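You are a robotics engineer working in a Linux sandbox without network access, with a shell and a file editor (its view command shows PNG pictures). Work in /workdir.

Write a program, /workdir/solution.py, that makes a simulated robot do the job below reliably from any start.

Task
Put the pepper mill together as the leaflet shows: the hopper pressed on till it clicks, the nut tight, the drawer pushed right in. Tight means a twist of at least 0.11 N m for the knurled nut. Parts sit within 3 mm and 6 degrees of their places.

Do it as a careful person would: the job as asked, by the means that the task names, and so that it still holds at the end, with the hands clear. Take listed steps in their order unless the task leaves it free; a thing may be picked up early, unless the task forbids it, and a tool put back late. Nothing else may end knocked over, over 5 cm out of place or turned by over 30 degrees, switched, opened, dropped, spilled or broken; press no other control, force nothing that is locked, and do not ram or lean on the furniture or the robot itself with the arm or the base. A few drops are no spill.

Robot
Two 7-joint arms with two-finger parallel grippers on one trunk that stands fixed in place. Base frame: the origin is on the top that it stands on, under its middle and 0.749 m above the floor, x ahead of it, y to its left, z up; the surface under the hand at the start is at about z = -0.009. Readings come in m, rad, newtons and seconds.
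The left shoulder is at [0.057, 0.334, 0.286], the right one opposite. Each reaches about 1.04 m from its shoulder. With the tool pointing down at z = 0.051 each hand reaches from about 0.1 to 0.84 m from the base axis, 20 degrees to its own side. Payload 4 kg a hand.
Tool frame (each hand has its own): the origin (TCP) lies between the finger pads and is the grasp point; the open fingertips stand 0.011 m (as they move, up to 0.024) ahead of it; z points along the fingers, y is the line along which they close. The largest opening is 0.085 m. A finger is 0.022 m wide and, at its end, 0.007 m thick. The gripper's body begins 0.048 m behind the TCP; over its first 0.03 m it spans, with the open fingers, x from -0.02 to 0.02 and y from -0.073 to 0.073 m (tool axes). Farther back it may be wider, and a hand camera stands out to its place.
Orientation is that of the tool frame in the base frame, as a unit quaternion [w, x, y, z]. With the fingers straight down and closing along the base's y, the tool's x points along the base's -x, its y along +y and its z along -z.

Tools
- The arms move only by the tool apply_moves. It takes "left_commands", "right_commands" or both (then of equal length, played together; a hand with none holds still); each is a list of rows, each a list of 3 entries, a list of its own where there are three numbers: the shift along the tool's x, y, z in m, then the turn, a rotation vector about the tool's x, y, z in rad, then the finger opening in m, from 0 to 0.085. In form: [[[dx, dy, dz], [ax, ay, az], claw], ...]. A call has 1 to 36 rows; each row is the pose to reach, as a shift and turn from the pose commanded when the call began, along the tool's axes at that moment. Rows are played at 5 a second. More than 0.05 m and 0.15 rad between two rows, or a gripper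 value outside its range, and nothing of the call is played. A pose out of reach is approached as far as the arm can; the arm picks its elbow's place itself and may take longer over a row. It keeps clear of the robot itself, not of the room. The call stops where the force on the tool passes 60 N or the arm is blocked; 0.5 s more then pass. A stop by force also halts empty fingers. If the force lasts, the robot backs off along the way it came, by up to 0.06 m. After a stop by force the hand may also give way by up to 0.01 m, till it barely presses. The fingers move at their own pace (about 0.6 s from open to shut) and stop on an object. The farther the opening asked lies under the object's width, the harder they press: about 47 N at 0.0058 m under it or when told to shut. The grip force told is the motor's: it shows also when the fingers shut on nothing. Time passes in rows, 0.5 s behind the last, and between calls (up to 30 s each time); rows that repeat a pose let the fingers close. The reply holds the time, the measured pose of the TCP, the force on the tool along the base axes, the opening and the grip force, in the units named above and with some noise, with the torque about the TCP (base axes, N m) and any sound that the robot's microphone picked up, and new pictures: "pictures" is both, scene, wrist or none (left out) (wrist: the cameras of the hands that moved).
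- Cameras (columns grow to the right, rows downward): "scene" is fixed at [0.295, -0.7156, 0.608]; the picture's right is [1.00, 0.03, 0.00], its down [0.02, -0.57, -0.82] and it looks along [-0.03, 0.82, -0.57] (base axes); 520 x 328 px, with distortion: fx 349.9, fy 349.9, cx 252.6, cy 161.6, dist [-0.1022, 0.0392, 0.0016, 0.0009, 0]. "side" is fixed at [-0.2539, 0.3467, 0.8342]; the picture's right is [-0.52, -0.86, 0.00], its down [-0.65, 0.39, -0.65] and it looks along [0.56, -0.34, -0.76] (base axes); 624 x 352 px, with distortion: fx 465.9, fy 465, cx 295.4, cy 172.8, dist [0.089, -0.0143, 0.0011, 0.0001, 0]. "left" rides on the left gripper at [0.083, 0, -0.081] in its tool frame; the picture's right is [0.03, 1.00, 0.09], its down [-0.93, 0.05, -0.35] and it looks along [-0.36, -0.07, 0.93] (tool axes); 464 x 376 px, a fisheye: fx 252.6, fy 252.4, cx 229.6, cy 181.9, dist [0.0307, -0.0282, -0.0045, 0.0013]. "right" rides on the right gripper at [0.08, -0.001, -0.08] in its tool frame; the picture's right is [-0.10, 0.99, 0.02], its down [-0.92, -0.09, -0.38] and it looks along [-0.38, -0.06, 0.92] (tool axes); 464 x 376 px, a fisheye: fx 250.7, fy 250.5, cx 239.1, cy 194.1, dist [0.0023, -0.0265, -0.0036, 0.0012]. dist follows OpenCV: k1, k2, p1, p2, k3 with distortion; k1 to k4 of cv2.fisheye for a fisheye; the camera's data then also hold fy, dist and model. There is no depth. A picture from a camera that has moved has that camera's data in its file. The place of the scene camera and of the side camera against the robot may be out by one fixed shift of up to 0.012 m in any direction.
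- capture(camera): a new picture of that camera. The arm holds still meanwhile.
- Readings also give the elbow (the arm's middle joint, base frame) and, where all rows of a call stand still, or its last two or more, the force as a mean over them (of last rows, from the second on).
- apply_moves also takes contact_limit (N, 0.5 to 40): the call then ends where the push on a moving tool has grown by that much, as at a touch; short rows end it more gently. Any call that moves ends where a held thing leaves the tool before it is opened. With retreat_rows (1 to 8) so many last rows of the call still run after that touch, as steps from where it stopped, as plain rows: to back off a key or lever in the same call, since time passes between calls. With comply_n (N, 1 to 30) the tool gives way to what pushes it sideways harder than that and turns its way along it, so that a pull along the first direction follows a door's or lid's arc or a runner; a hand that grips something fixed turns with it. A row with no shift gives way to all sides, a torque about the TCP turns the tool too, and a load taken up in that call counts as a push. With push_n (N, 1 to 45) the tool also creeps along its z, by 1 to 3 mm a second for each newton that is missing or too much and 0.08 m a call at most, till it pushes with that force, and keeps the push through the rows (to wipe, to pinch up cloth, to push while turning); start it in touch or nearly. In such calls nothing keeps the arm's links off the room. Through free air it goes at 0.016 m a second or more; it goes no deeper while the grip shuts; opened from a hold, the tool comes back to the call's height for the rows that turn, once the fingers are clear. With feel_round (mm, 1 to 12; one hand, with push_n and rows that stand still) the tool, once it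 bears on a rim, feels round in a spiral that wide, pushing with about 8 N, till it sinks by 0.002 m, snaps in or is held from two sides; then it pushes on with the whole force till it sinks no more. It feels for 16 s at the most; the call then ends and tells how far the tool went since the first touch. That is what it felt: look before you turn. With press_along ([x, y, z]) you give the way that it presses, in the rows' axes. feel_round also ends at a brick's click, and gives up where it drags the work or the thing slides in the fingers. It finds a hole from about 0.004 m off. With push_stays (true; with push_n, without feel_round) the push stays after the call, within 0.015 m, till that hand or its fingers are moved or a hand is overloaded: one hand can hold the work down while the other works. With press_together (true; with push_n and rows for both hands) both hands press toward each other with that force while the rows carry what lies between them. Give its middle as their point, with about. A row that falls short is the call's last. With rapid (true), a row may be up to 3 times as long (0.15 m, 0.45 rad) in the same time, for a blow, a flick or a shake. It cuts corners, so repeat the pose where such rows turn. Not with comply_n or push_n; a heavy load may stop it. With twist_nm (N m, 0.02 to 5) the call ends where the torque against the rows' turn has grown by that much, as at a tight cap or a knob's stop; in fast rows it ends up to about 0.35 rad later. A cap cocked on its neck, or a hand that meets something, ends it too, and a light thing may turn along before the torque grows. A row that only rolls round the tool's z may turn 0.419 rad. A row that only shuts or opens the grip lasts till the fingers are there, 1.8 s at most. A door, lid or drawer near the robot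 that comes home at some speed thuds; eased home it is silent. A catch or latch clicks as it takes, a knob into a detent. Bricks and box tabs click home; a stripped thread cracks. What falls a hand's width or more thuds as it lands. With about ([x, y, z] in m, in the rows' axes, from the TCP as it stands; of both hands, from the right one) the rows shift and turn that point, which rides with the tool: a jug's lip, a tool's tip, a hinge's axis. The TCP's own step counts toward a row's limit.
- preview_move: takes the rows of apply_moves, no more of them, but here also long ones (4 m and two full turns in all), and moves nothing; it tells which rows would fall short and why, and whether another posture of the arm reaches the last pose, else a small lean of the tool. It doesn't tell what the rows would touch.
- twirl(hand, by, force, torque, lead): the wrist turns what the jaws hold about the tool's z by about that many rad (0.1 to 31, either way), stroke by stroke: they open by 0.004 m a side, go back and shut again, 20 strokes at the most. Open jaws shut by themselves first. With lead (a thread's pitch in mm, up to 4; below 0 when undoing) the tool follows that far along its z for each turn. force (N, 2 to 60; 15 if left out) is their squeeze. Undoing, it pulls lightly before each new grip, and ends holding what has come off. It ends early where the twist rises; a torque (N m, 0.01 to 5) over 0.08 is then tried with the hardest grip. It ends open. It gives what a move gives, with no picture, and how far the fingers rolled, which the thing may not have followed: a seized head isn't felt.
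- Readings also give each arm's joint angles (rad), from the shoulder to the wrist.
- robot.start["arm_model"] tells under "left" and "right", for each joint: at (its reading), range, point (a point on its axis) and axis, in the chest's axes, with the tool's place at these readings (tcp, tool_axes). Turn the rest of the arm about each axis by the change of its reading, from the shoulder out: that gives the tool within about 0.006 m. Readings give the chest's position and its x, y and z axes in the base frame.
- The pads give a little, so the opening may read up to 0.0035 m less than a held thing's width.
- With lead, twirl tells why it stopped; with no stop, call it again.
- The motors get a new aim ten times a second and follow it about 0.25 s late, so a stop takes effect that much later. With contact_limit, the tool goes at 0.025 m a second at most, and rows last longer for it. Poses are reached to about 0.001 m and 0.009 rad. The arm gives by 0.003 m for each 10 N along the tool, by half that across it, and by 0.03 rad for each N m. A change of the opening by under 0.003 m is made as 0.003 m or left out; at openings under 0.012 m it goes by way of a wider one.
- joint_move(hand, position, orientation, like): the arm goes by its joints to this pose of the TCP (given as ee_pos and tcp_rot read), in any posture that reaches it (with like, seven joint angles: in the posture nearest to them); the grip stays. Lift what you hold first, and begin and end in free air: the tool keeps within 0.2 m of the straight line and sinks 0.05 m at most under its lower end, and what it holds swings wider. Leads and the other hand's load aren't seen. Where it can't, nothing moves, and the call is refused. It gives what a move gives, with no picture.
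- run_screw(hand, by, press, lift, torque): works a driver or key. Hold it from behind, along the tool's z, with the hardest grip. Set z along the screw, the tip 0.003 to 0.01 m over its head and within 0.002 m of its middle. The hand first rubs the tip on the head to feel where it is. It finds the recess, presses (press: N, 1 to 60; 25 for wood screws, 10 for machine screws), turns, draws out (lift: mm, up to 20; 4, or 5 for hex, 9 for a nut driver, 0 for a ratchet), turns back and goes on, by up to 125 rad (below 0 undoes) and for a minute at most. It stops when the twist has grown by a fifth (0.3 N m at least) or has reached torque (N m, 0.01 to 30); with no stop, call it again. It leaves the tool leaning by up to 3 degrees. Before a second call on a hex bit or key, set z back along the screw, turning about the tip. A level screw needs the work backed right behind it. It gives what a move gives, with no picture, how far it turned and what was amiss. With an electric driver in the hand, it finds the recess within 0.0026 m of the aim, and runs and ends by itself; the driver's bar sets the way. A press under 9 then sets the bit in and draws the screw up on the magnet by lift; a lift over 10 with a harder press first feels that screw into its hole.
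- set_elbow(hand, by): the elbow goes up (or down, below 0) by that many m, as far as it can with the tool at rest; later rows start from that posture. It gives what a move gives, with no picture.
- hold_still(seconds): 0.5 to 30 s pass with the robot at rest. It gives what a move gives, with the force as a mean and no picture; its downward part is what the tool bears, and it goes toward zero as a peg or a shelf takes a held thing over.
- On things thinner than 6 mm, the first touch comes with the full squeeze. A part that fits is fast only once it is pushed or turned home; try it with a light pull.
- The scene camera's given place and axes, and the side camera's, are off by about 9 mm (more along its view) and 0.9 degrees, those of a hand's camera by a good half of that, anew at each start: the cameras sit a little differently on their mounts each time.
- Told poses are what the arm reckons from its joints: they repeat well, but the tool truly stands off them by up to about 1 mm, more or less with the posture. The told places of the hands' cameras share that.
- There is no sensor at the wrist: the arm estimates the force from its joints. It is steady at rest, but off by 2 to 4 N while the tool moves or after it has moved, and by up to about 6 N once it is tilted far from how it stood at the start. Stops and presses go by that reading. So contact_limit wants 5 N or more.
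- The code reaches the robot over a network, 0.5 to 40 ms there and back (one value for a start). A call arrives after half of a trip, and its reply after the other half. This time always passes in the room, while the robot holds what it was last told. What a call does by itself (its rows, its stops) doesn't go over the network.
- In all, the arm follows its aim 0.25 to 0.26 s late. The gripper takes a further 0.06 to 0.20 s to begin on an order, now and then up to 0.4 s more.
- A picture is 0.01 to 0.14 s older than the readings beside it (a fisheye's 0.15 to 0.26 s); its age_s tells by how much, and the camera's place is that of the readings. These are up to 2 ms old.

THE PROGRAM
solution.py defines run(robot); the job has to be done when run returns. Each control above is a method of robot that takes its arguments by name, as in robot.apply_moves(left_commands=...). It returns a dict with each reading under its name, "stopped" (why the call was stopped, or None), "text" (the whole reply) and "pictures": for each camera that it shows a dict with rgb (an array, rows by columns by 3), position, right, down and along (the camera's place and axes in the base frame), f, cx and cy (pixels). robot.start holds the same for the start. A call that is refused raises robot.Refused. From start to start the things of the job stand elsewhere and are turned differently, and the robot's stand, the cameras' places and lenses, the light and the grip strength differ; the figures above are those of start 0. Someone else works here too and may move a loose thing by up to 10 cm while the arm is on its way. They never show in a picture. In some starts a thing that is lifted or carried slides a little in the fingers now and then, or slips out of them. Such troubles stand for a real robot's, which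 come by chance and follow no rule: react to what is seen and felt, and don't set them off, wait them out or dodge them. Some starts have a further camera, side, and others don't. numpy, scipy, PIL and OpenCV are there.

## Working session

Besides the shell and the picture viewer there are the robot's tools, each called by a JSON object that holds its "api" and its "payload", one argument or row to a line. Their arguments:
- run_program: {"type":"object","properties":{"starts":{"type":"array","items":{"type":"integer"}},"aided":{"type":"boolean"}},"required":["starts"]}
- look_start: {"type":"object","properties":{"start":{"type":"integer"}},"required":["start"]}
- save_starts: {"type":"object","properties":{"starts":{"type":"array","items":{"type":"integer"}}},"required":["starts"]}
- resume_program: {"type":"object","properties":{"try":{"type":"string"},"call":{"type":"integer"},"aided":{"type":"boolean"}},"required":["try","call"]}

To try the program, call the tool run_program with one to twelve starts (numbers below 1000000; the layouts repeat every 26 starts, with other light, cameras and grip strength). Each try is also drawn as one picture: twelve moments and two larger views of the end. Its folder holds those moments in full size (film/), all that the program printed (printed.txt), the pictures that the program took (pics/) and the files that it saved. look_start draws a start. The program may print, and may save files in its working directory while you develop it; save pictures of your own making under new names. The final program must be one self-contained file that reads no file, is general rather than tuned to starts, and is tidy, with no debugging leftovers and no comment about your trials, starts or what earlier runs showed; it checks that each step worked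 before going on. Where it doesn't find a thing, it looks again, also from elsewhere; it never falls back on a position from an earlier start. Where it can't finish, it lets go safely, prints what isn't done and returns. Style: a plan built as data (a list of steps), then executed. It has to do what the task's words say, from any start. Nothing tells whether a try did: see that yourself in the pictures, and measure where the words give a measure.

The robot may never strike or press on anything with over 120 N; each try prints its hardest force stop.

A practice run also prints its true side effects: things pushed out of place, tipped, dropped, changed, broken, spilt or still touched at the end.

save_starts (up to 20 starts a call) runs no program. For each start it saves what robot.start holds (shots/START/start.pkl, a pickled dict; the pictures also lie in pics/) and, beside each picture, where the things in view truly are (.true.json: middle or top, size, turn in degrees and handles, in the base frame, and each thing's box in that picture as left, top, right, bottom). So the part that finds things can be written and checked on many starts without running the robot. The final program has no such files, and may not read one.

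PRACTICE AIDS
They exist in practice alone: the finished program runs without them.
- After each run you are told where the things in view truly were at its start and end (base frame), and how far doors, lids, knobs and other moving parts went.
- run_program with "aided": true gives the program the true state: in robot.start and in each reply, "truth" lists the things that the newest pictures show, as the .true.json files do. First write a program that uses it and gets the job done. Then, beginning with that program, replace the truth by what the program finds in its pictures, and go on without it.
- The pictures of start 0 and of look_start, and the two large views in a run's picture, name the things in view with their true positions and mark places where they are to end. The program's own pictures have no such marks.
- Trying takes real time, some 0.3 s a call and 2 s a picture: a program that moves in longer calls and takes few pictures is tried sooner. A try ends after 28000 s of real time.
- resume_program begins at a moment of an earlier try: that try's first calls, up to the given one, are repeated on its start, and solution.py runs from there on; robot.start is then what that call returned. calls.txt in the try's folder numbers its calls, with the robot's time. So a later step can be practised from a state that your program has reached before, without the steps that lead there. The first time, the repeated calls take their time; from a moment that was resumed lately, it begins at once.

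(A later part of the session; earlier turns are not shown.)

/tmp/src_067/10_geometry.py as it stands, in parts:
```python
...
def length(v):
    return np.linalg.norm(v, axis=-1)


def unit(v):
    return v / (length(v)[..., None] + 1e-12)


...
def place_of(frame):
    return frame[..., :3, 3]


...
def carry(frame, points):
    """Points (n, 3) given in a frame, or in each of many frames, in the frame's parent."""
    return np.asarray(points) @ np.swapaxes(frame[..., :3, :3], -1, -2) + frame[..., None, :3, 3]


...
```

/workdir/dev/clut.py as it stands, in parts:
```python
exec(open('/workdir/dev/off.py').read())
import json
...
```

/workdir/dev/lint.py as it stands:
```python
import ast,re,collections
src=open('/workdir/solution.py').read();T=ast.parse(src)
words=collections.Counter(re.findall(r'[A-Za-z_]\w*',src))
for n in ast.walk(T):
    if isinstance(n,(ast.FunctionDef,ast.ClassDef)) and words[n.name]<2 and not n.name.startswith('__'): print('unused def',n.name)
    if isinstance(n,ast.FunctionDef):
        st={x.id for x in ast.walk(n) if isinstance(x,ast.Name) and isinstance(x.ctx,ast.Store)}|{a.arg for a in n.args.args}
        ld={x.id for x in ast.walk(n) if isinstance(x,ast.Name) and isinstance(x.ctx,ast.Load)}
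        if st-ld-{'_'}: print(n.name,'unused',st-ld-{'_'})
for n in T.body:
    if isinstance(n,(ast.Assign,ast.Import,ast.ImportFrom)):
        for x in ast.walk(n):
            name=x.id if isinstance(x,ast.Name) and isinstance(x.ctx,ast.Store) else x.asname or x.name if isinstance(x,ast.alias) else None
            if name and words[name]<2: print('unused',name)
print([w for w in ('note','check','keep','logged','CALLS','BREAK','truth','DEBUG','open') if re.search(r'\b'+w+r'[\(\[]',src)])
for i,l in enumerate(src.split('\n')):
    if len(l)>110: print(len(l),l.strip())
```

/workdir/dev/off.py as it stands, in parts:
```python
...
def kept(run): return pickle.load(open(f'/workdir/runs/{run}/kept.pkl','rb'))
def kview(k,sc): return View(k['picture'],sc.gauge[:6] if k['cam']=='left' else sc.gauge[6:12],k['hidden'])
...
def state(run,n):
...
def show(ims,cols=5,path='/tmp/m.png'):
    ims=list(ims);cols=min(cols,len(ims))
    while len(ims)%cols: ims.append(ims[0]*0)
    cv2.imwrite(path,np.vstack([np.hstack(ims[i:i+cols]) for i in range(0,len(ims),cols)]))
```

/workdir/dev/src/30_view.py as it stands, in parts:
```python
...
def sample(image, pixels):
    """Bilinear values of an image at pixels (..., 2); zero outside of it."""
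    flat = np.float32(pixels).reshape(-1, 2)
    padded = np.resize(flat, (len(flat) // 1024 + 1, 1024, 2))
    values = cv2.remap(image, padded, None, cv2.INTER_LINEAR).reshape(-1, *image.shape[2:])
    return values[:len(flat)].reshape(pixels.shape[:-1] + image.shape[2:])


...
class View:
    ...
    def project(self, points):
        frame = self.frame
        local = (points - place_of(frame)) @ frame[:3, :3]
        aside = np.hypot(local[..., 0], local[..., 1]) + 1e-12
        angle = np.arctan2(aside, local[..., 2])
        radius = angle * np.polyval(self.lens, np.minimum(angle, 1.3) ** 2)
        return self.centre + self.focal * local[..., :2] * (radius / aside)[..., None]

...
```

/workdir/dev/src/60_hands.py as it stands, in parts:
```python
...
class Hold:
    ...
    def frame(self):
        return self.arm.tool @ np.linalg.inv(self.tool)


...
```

{"api": "run_program", "payload": {
  "starts": [120,121,122,123,124,125,126,127,128,129]
}}

```text
start 120: the program ran to its end; ended at 1661 s after 974 calls; force stops 0; side effects: none; picture: runs/072_start120/film.png
truly, at the start (base frame, m): pepper mill case middle [0.392, 0.025, 0.033], turned -96.0 degrees; grinder spindle middle [0.492, -0.192, 0.046], turned -87.0 degrees; burr ring middle [0.341, -0.103, 0.002], turned -53.0 degrees; hopper lid middle [0.627, 0.044, -0.002], turned -30.0 degrees; crank middle [0.501, -0.041, 0.009], turned -146.0 degrees; pepper drawer middle [0.262, -0.103, 0.011], turned 33.0 degrees; brass hopper middle [0.097, -0.124, 0.009], turned -164.0 degrees; knurled nut middle [0.305, -0.235, 0.001], turned -54.0 degrees; pepper mill leaflet middle [0.453, 0.237, 0.135], turned -4.0 degrees; spindle block middle [0.492, -0.192, 0.002], turned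 9.0 degrees; brass finial middle [0.669, -0.12, 0.002], turned 3.0 degrees; brass finial middle [0.699, -0.089, 0.002], turned 14.0 degrees; pillar candle middle [0.735, 0.075, 0.024], turned 38.0 degrees; brass finial middle [0.754, -0.095, 0.002], turned 22.0 degrees; brass finial middle [0.746, -0.027, 0.002], turned 17.0 degrees
truly, at the end (base frame, m): pepper mill case middle [0.408, 0.013, 0.033], turned -102.0 degrees; grinder spindle middle [0.408, 0.012, 0.091], turned 170.0 degrees; burr ring middle [0.408, 0.013, 0.074], turned 124.0 degrees; hopper lid middle [0.407, 0.013, 0.114], turned 173.0 degrees; crank middle [0.402, -0.018, 0.135], turned -101.0 degrees; pepper drawer middle [0.392, 0.017, 0.021], turned -102.0 degrees; brass hopper middle [0.408, 0.013, 0.091], turned 65.0 degrees; knurled nut middle [0.407, 0.012, 0.138], turned 108.0 degrees
the drawer in its opening: the part slipped out of the right hand
the drawer in its opening: the part slipped out of the right hand
The pepper mill is put together.

start 121: the program ran to its end; ended at 1513 s after 895 calls; force stops 0; side effects: none; picture: runs/072_start121/film.png
truly, at the start (base frame, m): pepper mill case middle [0.286, 0.112, 0.04], turned -19.0 degrees; grinder spindle middle [0.197, 0.012, 0.052], turned -83.0 degrees; burr ring middle [0.162, 0.448, 0.008], turned -46.0 degrees; hopper lid middle [0.064, 0.163, 0.003], turned 83.0 degrees; crank middle [0.133, 0.106, 0.015], turned -162.0 degrees; pepper drawer middle [0.288, 0.334, 0.017], turned -136.0 degrees; brass hopper middle [0.322, 0.492, 0.015], turned -86.0 degrees; knurled nut middle [0.137, 0.333, 0.007], turned 63.0 degrees; pepper mill leaflet middle [0.552, 0.103, 0.128], turned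 -77.0 degrees; spindle block middle [0.197, 0.012, 0.008], turned -87.0 degrees; brass finial middle [0.275, -0.115, 0.008], turned -92.0 degrees; pillar candle middle [0.339, -0.168, 0.03], turned -47.0 degrees; brass finial middle [0.225, -0.143, 0.008], turned -63.0 degrees; brass finial middle [0.24, -0.186, 0.008], turned -48.0 degrees; wide pane middle [0.256, -0.279, 0.056], turned -3.0 degrees
truly, at the end (base frame, m): pepper mill case middle [0.325, 0.129, 0.04], turned 26.0 degrees; grinder spindle middle [0.326, 0.129, 0.099], turned -63.0 degrees; burr ring middle [0.326, 0.129, 0.082], turned -90.0 degrees; hopper lid middle [0.325, 0.129, 0.122], turned 17.0 degrees; crank middle [0.354, 0.144, 0.144], turned 26.0 degrees; pepper drawer middle [0.332, 0.114, 0.027], turned 26.0 degrees; brass hopper middle [0.325, 0.129, 0.099], turned -154.0 degrees; knurled nut middle [0.326, 0.13, 0.147], turned 4.0 degrees
The pepper mill is put together.

start 122: the program ran to its end; ended at 1407 s after 884 calls; force stops 0; side effects: none; picture: runs/072_start122/film.png
truly, at the start (base frame, m): pepper mill case middle [0.078, -0.17, 0.036], turned -64.0 degrees; grinder spindle middle [0.231, -0.259, 0.048], turned 87.0 degrees; burr ring middle [0.272, 0.033, 0.007], turned -53.0 degrees; hopper lid middle [0.268, -0.385, 0.002], turned -12.0 degrees; crank middle [0.336, -0.237, 0.013], turned 101.0 degrees; pepper drawer middle [0.263, -0.146, 0.015], turned -131.0 degrees; brass hopper middle [0.077, 0.135, 0.013], turned 76.0 degrees; knurled nut middle [0.096, 0.028, 0.006], turned -155.0 degrees; pepper mill leaflet middle [0.5, -0.115, 0.128], turned -95.0 degrees; pillar candle middle [0.355, -0.488, 0.031], turned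 -77.0 degrees; wide pane middle [0.247, -0.589, 0.06], turned -8.0 degrees; brass finial middle [0.255, -0.461, 0.007], turned -94.0 degrees; brass finial middle [0.258, -0.527, 0.007], turned -87.0 degrees; wide pane middle [0.241, -0.631, 0.06], turned -8.0 degrees; brass finial middle [0.199, -0.443, 0.007], turned -121.0 degrees; brass finial middle [0.21, -0.521, 0.007], turned -84.0 degrees
truly, at the end (base frame, m): pepper mill case middle [0.341, -0.037, 0.036], turned -70.0 degrees; grinder spindle middle [0.341, -0.037, 0.091], turned -72.0 degrees; burr ring middle [0.341, -0.036, 0.075], turned -160.0 degrees; hopper lid middle [0.341, -0.037, 0.113], turned 173.0 degrees; crank middle [0.351, -0.065, 0.134], turned -71.0 degrees; pepper drawer middle [0.327, -0.043, 0.024], turned -70.0 degrees; brass hopper middle [0.341, -0.037, 0.092], turned -33.0 degrees; knurled nut middle [0.341, -0.038, 0.136], turned 87.0 degrees
The pepper mill is put together.

start 123: the program ran to its end; ended at 1448 s after 840 calls; force stops 0; side effects: none; picture: runs/072_start123/film.png
truly, at the start (base frame, m): pepper mill case middle [0.32, -0.22, 0.032], turned 89.0 degrees; grinder spindle middle [0.078, -0.132, 0.044], turned 70.0 degrees; burr ring middle [0.23, 0.007, 0.002], turned -21.0 degrees; hopper lid middle [0.178, -0.149, -0.002], turned -127.0 degrees; crank middle [0.219, -0.076, 0.009], turned -27.0 degrees; pepper drawer middle [0.14, 0.036, 0.01], turned 179.0 degrees; brass hopper middle [0.248, 0.166, 0.009], turned -57.0 degrees; knurled nut middle [0.265, 0.295, 0.001], turned -13.0 degrees; pepper mill leaflet middle [0.546, -0.086, 0.12], turned -76.0 degrees; pillar candle middle [0.318, -0.385, 0.025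], turned -64.0 degrees; wide pane middle [0.24, -0.469, 0.05], turned 29.0 degrees; brass finial middle [0.255, -0.375, 0.002], turned -121.0 degrees; wide pane middle [0.26, -0.502, 0.05], turned 29.0 degrees; brass finial middle [0.204, -0.372, 0.002], turned -71.0 degrees; brass finial middle [0.232, -0.413, 0.002], turned -107.0 degrees; narrow pane middle [0.279, -0.536, 0.05], turned 29.0 degrees
truly, at the end (base frame, m): pepper mill case middle [0.355, -0.184, 0.032], turned 173.0 degrees; grinder spindle middle [0.355, -0.184, 0.087], turned 173.0 degrees; burr ring middle [0.355, -0.184, 0.071], turned 68.0 degrees; hopper lid middle [0.356, -0.183, 0.109], turned 37.0 degrees; crank middle [0.326, -0.18, 0.13], turned 173.0 degrees; pepper drawer middle [0.357, -0.168, 0.02], turned 173.0 degrees; brass hopper middle [0.355, -0.184, 0.088], turned -45.0 degrees; knurled nut middle [0.355, -0.184, 0.133], turned 125.0 degrees
the lid on the hopper: the part slipped out of the left hand
The pepper mill is put together.

start 124: the program ran to its end; ended at 1469 s after 862 calls; force stops 0; side effects: none; picture: runs/072_start124/film.png
truly, at the start (base frame, m): pepper mill case middle [0.33, 0.072, 0.036], turned 38.0 degrees; grinder spindle middle [0.161, 0.075, 0.048], turned -35.0 degrees; burr ring middle [0.351, 0.399, 0.007], turned -26.0 degrees; hopper lid middle [0.132, 0.181, 0.003], turned 104.0 degrees; crank middle [0.389, 0.196, 0.014], turned 109.0 degrees; pepper drawer middle [0.299, 0.208, 0.015], turned 83.0 degrees; brass hopper middle [0.181, 0.358, 0.014], turned -27.0 degrees; knurled nut middle [0.354, 0.274, 0.006], turned -125.0 degrees; pepper mill leaflet middle [0.595, 0.177, 0.14], turned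 -108.0 degrees; pillar candle middle [0.334, -0.228, 0.032], turned -100.0 degrees; spindle block middle [0.161, 0.075, 0.007], turned -117.0 degrees; brass finial middle [0.241, -0.18, 0.009], turned -71.0 degrees; brass finial middle [0.203, -0.157, 0.009], turned -80.0 degrees; brass finial middle [0.274, -0.216, 0.009], turned -51.0 degrees; wide pane middle [0.293, -0.306, 0.057], turned -43.0 degrees; brass finial middle [0.193, -0.202, 0.009], turned -82.0 degrees
truly, at the end (base frame, m): pepper mill case middle [0.287, 0.054, 0.036], turned 126.0 degrees; grinder spindle middle [0.287, 0.054, 0.089], turned 37.0 degrees; burr ring middle [0.288, 0.054, 0.074], turned 21.0 degrees; hopper lid middle [0.287, 0.054, 0.111], turned -172.0 degrees; crank middle [0.27, 0.077, 0.131], turned 126.0 degrees; pepper drawer middle [0.3, 0.062, 0.024], turned 126.0 degrees; brass hopper middle [0.287, 0.054, 0.09], turned 67.0 degrees; knurled nut middle [0.286, 0.054, 0.134], turned -63.0 degrees
The pepper mill is put together.

start 125: the program ran to its end; ended at 1459 s after 948 calls; force stops 0; side effects: none; picture: runs/072_start125/film.png
truly, at the start (base frame, m): pepper mill case middle [0.117, -0.168, 0.033], turned 110.0 degrees; grinder spindle middle [0.175, -0.292, 0.045], turned -2.0 degrees; burr ring middle [0.338, 0.005, 0.003], turned -174.0 degrees; hopper lid middle [0.259, -0.123, -0.001], turned -178.0 degrees; crank middle [0.355, -0.295, 0.01], turned 172.0 degrees; pepper drawer middle [0.16, -0.009, 0.011], turned 34.0 degrees; brass hopper middle [0.049, 0.171, 0.01], turned -63.0 degrees; knurled nut middle [0.318, -0.226, 0.002], turned -19.0 degrees; pepper mill leaflet middle [0.563, -0.054, 0.135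], turned -84.0 degrees; wide pane middle [0.361, -0.53, 0.054], turned -24.0 degrees; wide pane middle [0.344, -0.567, 0.054], turned -24.0 degrees; narrow pane middle [0.327, -0.604, 0.054], turned -24.0 degrees; pillar candle middle [0.372, -0.419, 0.029], turned -87.0 degrees; narrow pane middle [0.31, -0.641, 0.054], turned -24.0 degrees; brass finial middle [0.288, -0.478, 0.004], turned -73.0 degrees; pane rack middle [0.336, -0.585, 0.006], turned -114.0 degrees
truly, at the end (base frame, m): pepper mill case middle [0.33, 0.121, 0.033], turned -98.0 degrees; grinder spindle middle [0.329, 0.121, 0.088], turned -98.0 degrees; burr ring middle [0.329, 0.122, 0.072], turned 12.0 degrees; hopper lid middle [0.329, 0.121, 0.11], turned -12.0 degrees; crank middle [0.324, 0.092, 0.131], turned -99.0 degrees; pepper drawer middle [0.314, 0.124, 0.021], turned -98.0 degrees; brass hopper middle [0.33, 0.121, 0.089], turned 156.0 degrees; knurled nut middle [0.329, 0.12, 0.134], turned -163.0 degrees
the burr ring in the case: the burr ring has been moved
the nut on the thread: the nut did not go into its seat
The pepper mill is put together.

start 126: the program ran to its end; ended at 1395 s after 803 calls; force stops 0; side effects: none; picture: runs/072_start126/film.png
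truly, at the start (base frame, m): pepper mill case middle [0.228, 0.045, 0.032], turned 172.0 degrees; grinder spindle middle [0.192, -0.162, 0.044], turned -53.0 degrees; burr ring middle [0.369, 0.095, 0.002], turned 115.0 degrees; hopper lid middle [0.372, -0.085, -0.002], turned 11.0 degrees; crank middle [0.288, -0.249, 0.009], turned -15.0 degrees; pepper drawer middle [0.32, 0.192, 0.01], turned -114.0 degrees; brass hopper middle [0.199, 0.26, 0.009], turned 141.0 degrees; knurled nut middle [0.103, 0.069, 0.001], turned 114.0 degrees; pepper mill leaflet middle [0.56, -0.009, 0.134], turned -90.0 degrees; pillar candle middle [0.366, -0.334, 0.027], turned -45.0 degrees; spindle block middle [0.192, -0.162, 0.002], turned -79.0 degrees; brass finial middle [0.289, -0.349, 0.002], turned -49.0 degrees; brass finial middle [0.206, -0.3, 0.002], turned -83.0 degrees
truly, at the end (base frame, m): pepper mill case middle [0.257, -0.002, 0.032], turned 168.0 degrees; grinder spindle middle [0.257, -0.002, 0.088], turned -13.0 degrees; burr ring middle [0.257, -0.002, 0.072], turned -148.0 degrees; hopper lid middle [0.257, -0.002, 0.111], turned 93.0 degrees; crank middle [0.227, 0.003, 0.132], turned 169.0 degrees; pepper drawer middle [0.26, 0.013, 0.02], turned 168.0 degrees; brass hopper middle [0.257, -0.002, 0.089], turned -25.0 degrees; knurled nut middle [0.256, -0.002, 0.135], turned -53.0 degrees
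The pepper mill is put together.

start 127: the program ran to its end; ended at 1488 s after 879 calls; force stops 0; side effects: none; picture: runs/072_start127/film.png
truly, at the start (base frame, m): pepper mill case middle [0.362, -0.244, 0.03], turned 175.0 degrees; grinder spindle middle [0.155, -0.167, 0.042], turned -87.0 degrees; burr ring middle [0.173, 0.273, 0.0], turned 42.0 degrees; hopper lid middle [0.149, -0.056, -0.004], turned -150.0 degrees; crank middle [0.306, -0.01, 0.007], turned -160.0 degrees; pepper drawer middle [0.226, 0.062, 0.008], turned -164.0 degrees; brass hopper middle [0.193, 0.198, 0.007], turned -76.0 degrees; knurled nut middle [0.089, 0.16, -0.001], turned -72.0 degrees; pepper mill leaflet middle [0.543, -0.111, 0.134], turned -91.0 degrees; pillar candle middle [0.274, -0.339, 0.025], turned -70.0 degrees; brass finial middle [0.21, -0.328, 0.0], turned -79.0 degrees; spindle block middle [0.155, -0.167, 0.001], turned -122.0 degrees; brass finial middle [0.158, -0.275, 0.0], turned -68.0 degrees; brass finial middle [0.215, -0.382, 0.0], turned -103.0 degrees; wide pane middle [0.203, -0.456, 0.053], turned 8.0 degrees
truly, at the end (base frame, m): pepper mill case middle [0.326, -0.171, 0.03], turned 172.0 degrees; grinder spindle middle [0.326, -0.171, 0.085], turned -99.0 degrees; burr ring middle [0.327, -0.172, 0.069], turned 145.0 degrees; hopper lid middle [0.326, -0.171, 0.107], turned -72.0 degrees; crank middle [0.297, -0.167, 0.127], turned 171.0 degrees; pepper drawer middle [0.329, -0.156, 0.018], turned 172.0 degrees; brass hopper middle [0.326, -0.171, 0.085], turned -30.0 degrees; knurled nut middle [0.325, -0.171, 0.13], turned -21.0 degrees
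the case in reach of both hands: the case was not where it had been seen
The pepper mill is put together.

start 128: the program ran to its end; ended at 1517 s after 855 calls; force stops 0; side effects: none; picture: runs/072_start128/film.png
truly, at the start (base frame, m): pepper mill case middle [0.437, -0.113, 0.031], turned 89.0 degrees; grinder spindle middle [0.443, -0.24, 0.043], turned 88.0 degrees; burr ring middle [0.326, -0.076, 0.001], turned 91.0 degrees; hopper lid middle [0.53, -0.071, -0.003], turned 24.0 degrees; crank middle [0.607, -0.257, 0.008], turned 172.0 degrees; pepper drawer middle [0.319, -0.203, 0.009], turned 64.0 degrees; brass hopper middle [0.041, -0.162, 0.008], turned -81.0 degrees; knurled nut middle [0.266, -0.043, 0.0], turned 29.0 degrees; pepper mill leaflet middle [0.443, 0.194, 0.116], turned 13.0 degrees; spindle block middle [0.443, -0.24, 0.001], turned 12.0 degrees; pillar candle middle [0.695, -0.01, 0.024], turned 46.0 degrees
truly, at the end (base frame, m): pepper mill case middle [0.43, -0.116, 0.031], turned 81.0 degrees; grinder spindle middle [0.431, -0.115, 0.086], turned 79.0 degrees; burr ring middle [0.43, -0.115, 0.07], turned 90.0 degrees; hopper lid middle [0.43, -0.115, 0.108], turned 7.0 degrees; crank middle [0.436, -0.086, 0.129], turned 79.0 degrees; pepper drawer middle [0.445, -0.118, 0.019], turned 81.0 degrees; brass hopper middle [0.43, -0.116, 0.086], turned -76.0 degrees; knurled nut middle [0.431, -0.115, 0.131], turned 140.0 degrees
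the hopper on the case: the hopper is not between the fingers as it should be
the nut tight: the left hand touched something too early
The pepper mill is put together.

start 129: the program ran to its end; ended at 1478 s after 869 calls; force stops 0; side effects: none; picture: runs/072_start129/film.png
truly, at the start (base frame, m): pepper mill case middle [0.658, -0.007, 0.033], turned 63.0 degrees; grinder spindle middle [0.407, 0.219, 0.045], turned 174.0 degrees; burr ring middle [0.478, 0.158, 0.004], turned -118.0 degrees; hopper lid middle [0.475, 0.065, 0.0], turned 86.0 degrees; crank middle [0.45, -0.053, 0.011], turned 26.0 degrees; pepper drawer middle [0.64, 0.125, 0.012], turned -155.0 degrees; brass hopper middle [0.897, 0.137, 0.011], turned -12.0 degrees; knurled nut middle [0.695, 0.288, 0.003], turned -73.0 degrees; pepper mill leaflet middle [0.546, -0.235, 0.124], turned 176.0 degrees; spindle block middle [0.407, 0.219, 0.005], turned 157.0 degrees; brass finial middle [0.244, 0.068, 0.006], turned -170.0 degrees; brass finial middle [0.243, 0.162, 0.006], turned 176.0 degrees; pillar candle middle [0.139, 0.033, 0.026], turned 123.0 degrees
truly, at the end (base frame, m): pepper mill case middle [0.592, -0.037, 0.033], turned 146.0 degrees; burr ring middle [0.592, -0.037, 0.071], turned -58.0 degrees; hopper lid middle [0.592, -0.037, 0.108], turned 119.0 degrees; crank middle [0.567, -0.022, 0.128], turned 147.0 degrees; pepper drawer middle [0.601, -0.025, 0.022], turned 146.0 degrees; brass hopper middle [0.592, -0.037, 0.087], turned 11.0 degrees; knurled nut middle [0.591, -0.037, 0.131], turned 132.0 degrees
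The pepper mill is put together.
```

```bash
cd /workdir && grep "lower nut" runs/072_start125/log.txt | sed -E 's/.*lower nut (\[[^]]*\]) [-0-9.]+ ([-0-9.]+) \[.*/\2/' | tr '\n' ' '; grep -E "grip nut|load nut" runs/072_start125/log.txt; grep -B7 "!! " runs/072_start128/log.txt | cut -c1-200
cat > /tmp/a.py <<'E'
exec(open('/workdir/dev/off.py').read())
ims=[]
for n in (120,121,122,123,124,125,126,127,128,129):
    run=f'072_start{n}';A,sc=state(run,3);K=kept(run)
    for b in sc.boards[:2]:
        u,v=np.meshgrid(np.linspace(-1,1,460)*b.half[0],np.linspace(1,-1,300)*0.17)
        P=carry(b.frame,np.stack([u,v,0*u+0.05],-1).reshape(-1,3))
        best=None
        for k in K[:40]:
            w=kview(k,sc);px=w.project(P[::97]);d=w.place-P.mean(0)
            s=sample(w.usable,px).mean()**3*(unit(d)@b.frame[:3,2])/length(d)**2
            if best is None or s>best[0]: best=(s,w)
        w=best[1];px=np.float32(w.project(P)).reshape(300,460,2)
        im=cv2.remap(np.ascontiguousarray(w.rgb[:,:,::-1]),px[...,0],px[...,1],cv2.INTER_CUBIC)
        im=np.uint8(np.clip(im*255./np.percentile(im,98),0,255))
        cv2.putText(im,str(n),(3,13),0,0.45,(0,0,255),1)
        if length(place_of(b.frame)[:2]-np.mean([f[:2,3] for f in sc.places.values()],0))<0.45: ims.append(im)
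show(ims,4)
E
python3 /tmp/a.py
```

```text
4.2 4.3 4.4 4.2 4.2 4.4 4.2 4.3 4.4 4.4 4.2 4.3 4.3 4.1 4.3 4.4 4.3 -0.4 [525] grip nut 20.8 21.0 [0.3  0.65 0.39]
[536] grip nut 20.8 21.0 [-0.42  0.02  0.39]
[544] load nut 0.9 -0.0 0.54 0.54
[550] load nut 0.5 0.0 0.42 0.41
[669] load nut 1.1 0.0 0.57 0.57
[677] load nut 0.6 0.0 0.61 0.59
[186] lower burr ring [0. 0. 0.] 0.0 0.3 [-0.29  0.41] [-0.8  0.7  0.4]
[188] == the hopper on the case 295.6 188
[188] hold hopper ('left', 0.0, 56.5, 0.0) 0.0
[201] track hopper 2 0.37 [-2.39 -0.26]
[201] hold hopper ('left', 0.0, 56.5, 0.0) 0.0
[209] track hopper 1 0.61 [ 0.06 -0.65]
[217] grip hopper 47.3 55.3 [ 0.44  0.36 -0.7 ]
[217] !! the hopper is not between the fingers as it should be
--
[513] lower nut [-0.68 -5.96  0.02] 0.0 5.2 [-0.08 -0.52] [ 0.5 -0.3  1. ]
[520] lower nut [0. 0. 0.] 0.0 1.1 [-0.17 -0.38] [-0.1 -0.2  0.9]
[522] == the nut tight 783.6 522
[532] track case 1 0.36 [-0.31 -0.38]
[532] crank [0.27, 0.27, 0.27, 0.27, 0.12, 0.11] [75.99  8.4 ]
[532] post 0.6791483118515377 [[0.85, -0.49, -0.22], [0.38, -0.08, 0.13]] (array([ 1.44,  1.  ,  0.  ,  1.97, -1.15,  1.42, -0.15]), 0.5848964192282198)
[555]   > apply_moves stopped in row 1 (left hand): the arm was blocked (arm near the other arm); the commanded pose is now the measured one []  836.3
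[563] !! the left hand touched something too early
```

View /tmp/m.png

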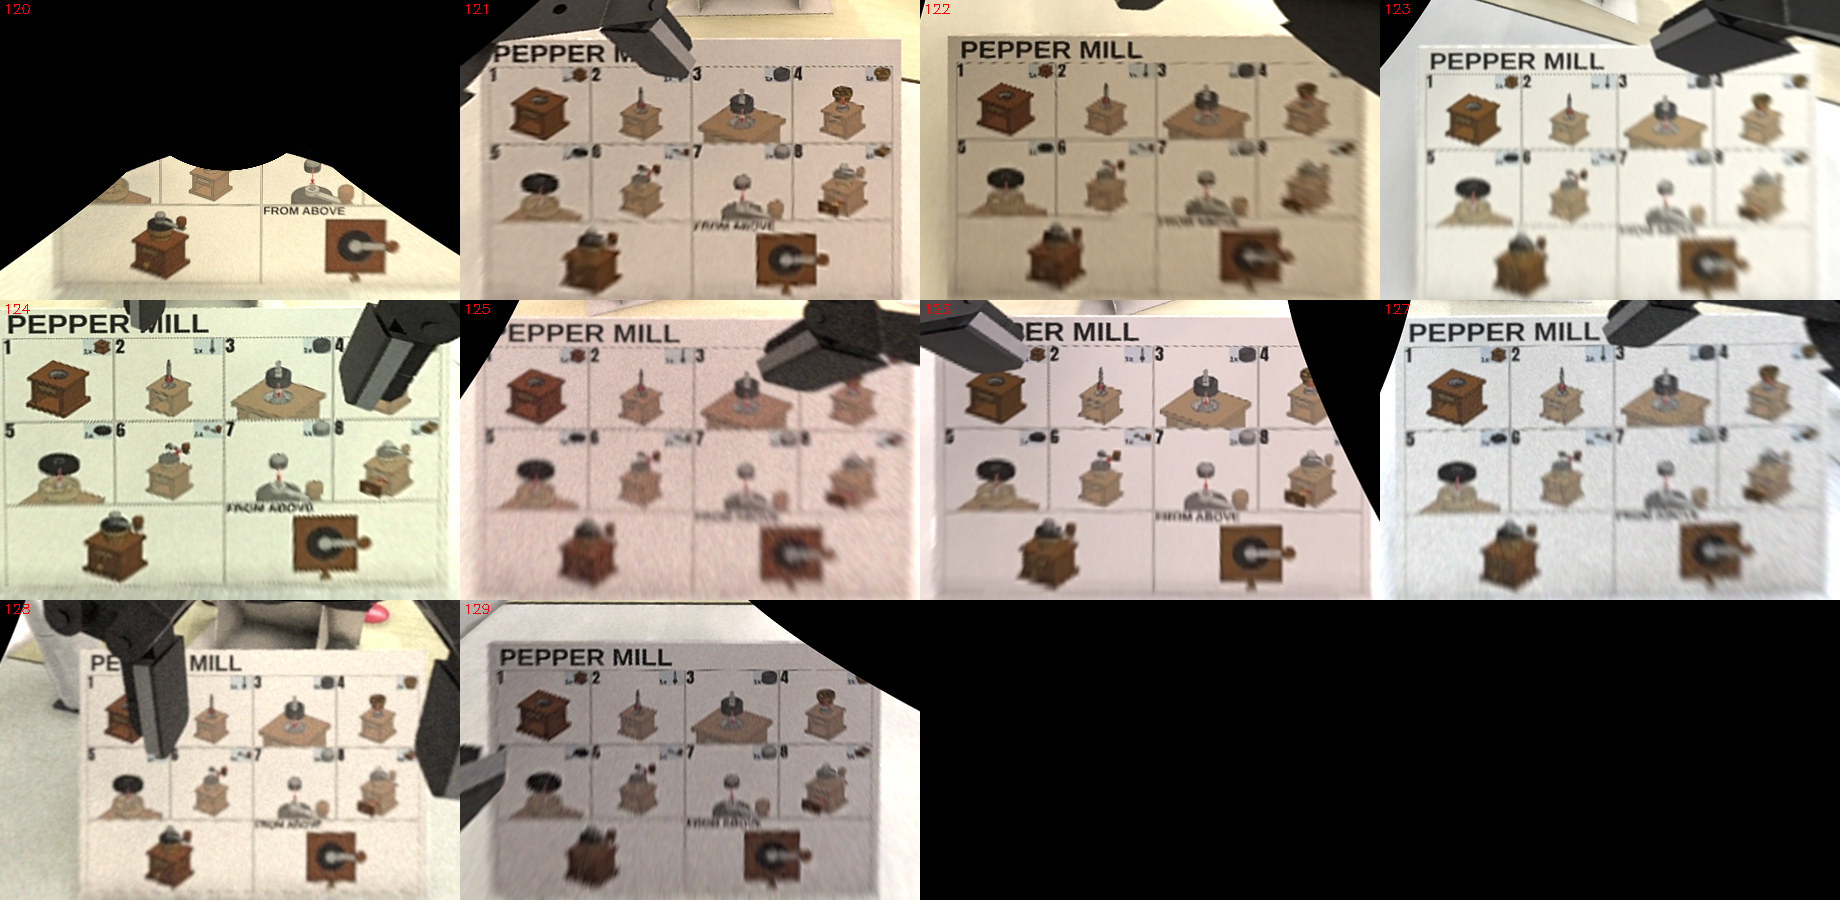

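```bash
cd /workdir && dev/build.sh final && python3 dev/lint.py; grep -n -i "debug\|truth\|note(\|pickle\|open(" solution.py; sed -n 1,60p solution.py; cat dev/build.sh
```

```text
2411 solution.py
[]
112 """Where the way up from a pose ends, and the room that it lacks; it slants to pass the robot's body."""
111 grips=[Grip(32.5, 11.5), Grip(32.5, 4, 8, FORE_AND_AFT, copies=12)], entry=80, seat=70, leeway=4, play=1.2)
113 (border((-72, 52), 46, 7, 0), BUSY, False), (border((-72, 52), 46, 7, 0), GREY, False)])
111 return [solid.moved(frame, self.size) for part, frame in frames.items() for solid in part.shape.solids]
112 return self.fixed + [Solid(board.frame, board.half - MARGIN * bool(self.lost)) for board in self.boards]
113 points, directions, sharp = shape.outline(carry(np.linalg.inv(now), [view.place])[0] / self.size)
113 """Brings a part's pose up to date, also if it has been moved; returns the merit, 0 if it is not seen."""
112 columns = [(*each.shoulder[:2], z, 0.048) for each in self.rig.arms for z in np.arange(0.04, 0.3, 0.04)]
114 """Searches the table from above: where the part was last seen, among the others, and then farther out."""
113 views = self.tour(lambda arm: self.opposite_viewpoints(arm, self.top_of(STAND, scene.places[BLOCK])))
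112 """Pushes a thing along the table with shut fingers, on one of the bearings, to where it costs least."""
113 return np.min([self.upright_strain(arm, place_of(frames), 0.03, [form]) for arm in self.rig.arms], 0) * 3
113 rest = cost + (self.strain(arm, goals @ hold, opening - 0.008, [form]).max(1) + goal_costs).min()
114 """After a setback: lifts the hands off the work and, unless it is worth keeping, puts their load down."""
113 costs = [costs + self.upright_strain(arm, spots, 0.03) + 2 * length(spots - place_of(scene.places[CASE]))
111 min((self.viewpoint(arm, top + 0.07 * level(face + turn), face + turn) for turn in (0, 0.4, -0.4)),
112 tools = pose(spot + (141 * UP - 47 * level(toward)) * MM * size, hand_axes(toward + roll, lean, toward))
112 sweep = worker.solids(over, 0.08) + [rod(place_of(over) + 0.068 * UP, place_of(over) + 0.2 * UP, 0.105)]
114 taking = [[self.strain(arm, scene.places[spindle] @ holds, 0.026, [spindle, CASE]).min()] for arm in arms]
111 """Picks a part up so that it can follow a route in the mill; if need be, by way of a handier place."""
112 """The worker's upright poses with the fingertips at a height over the mill's foot, and their strain."""
112 stop = str(self.rig.call("twirl", hand=arm.name, by=12, force=20, torque=0.22, lead=1.0)["stopped"])
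111 (self.viewpoint(arm, target, front + turn) for turn in (0, 0.5, -0.5, 1.0, -1.0)), key=FIRST)[:2]))
"""Puts a pepper mill together with two arms, by sight and by touch.

The hand cameras survey the table, the parts are measured by fitting edge models to the
pictures, and the steps of PLAN (at the end of the file) are carried out and checked one by one.
Lengths are in m, angles in rad, and a pose is a 4 x 4 matrix in the base frame.
"""
import contextlib
import copy
import functools
import itertools
import operator
from dataclasses import dataclass, replace

import cv2
import numpy as np
from scipy import linalg, ndimage, spatial
from scipy.spatial.transform import Rotation

UP = np.array([0.0, 0.0, 1.0])
FIRST, SECOND = operator.itemgetter(0), operator.itemgetter(1)


class Setback(Exception):
    """A step did not work out; it may be tried again."""


class Refusal(Setback):
    """The robot would not carry out a call."""


# ---------------------------------------------------------------------------- geometry

def wrap(angle):
    return (angle + np.pi) % (2 * np.pi) - np.pi


def length(v):
    return np.linalg.norm(v, axis=-1)


def unit(v):
    return v / (length(v)[..., None] + 1e-12)


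def level(angle):
    """The horizontal unit vector with this bearing."""
    return np.stack([np.cos(angle), np.sin(angle), np.zeros_like(angle, float)], -1)


def bearing(v):
    return np.arctan2(v[..., 1], v[..., 0])


def middle_of(points):
    return (points.min(0) + points.max(0)) / 2


def around(count):
    return np.arange(count) * 2 * np.pi / count

#!/bin/bash
cd /workdir
if [ "$1" = final ]; then cat dev/src/*.py | grep -v '# DEBUG$' > solution.py; else cat dev/src/*.py dev/debug.py $1 > solution.py; fi
python -c "import solution" && wc -l solution.py; rm -rf __pycache__
```

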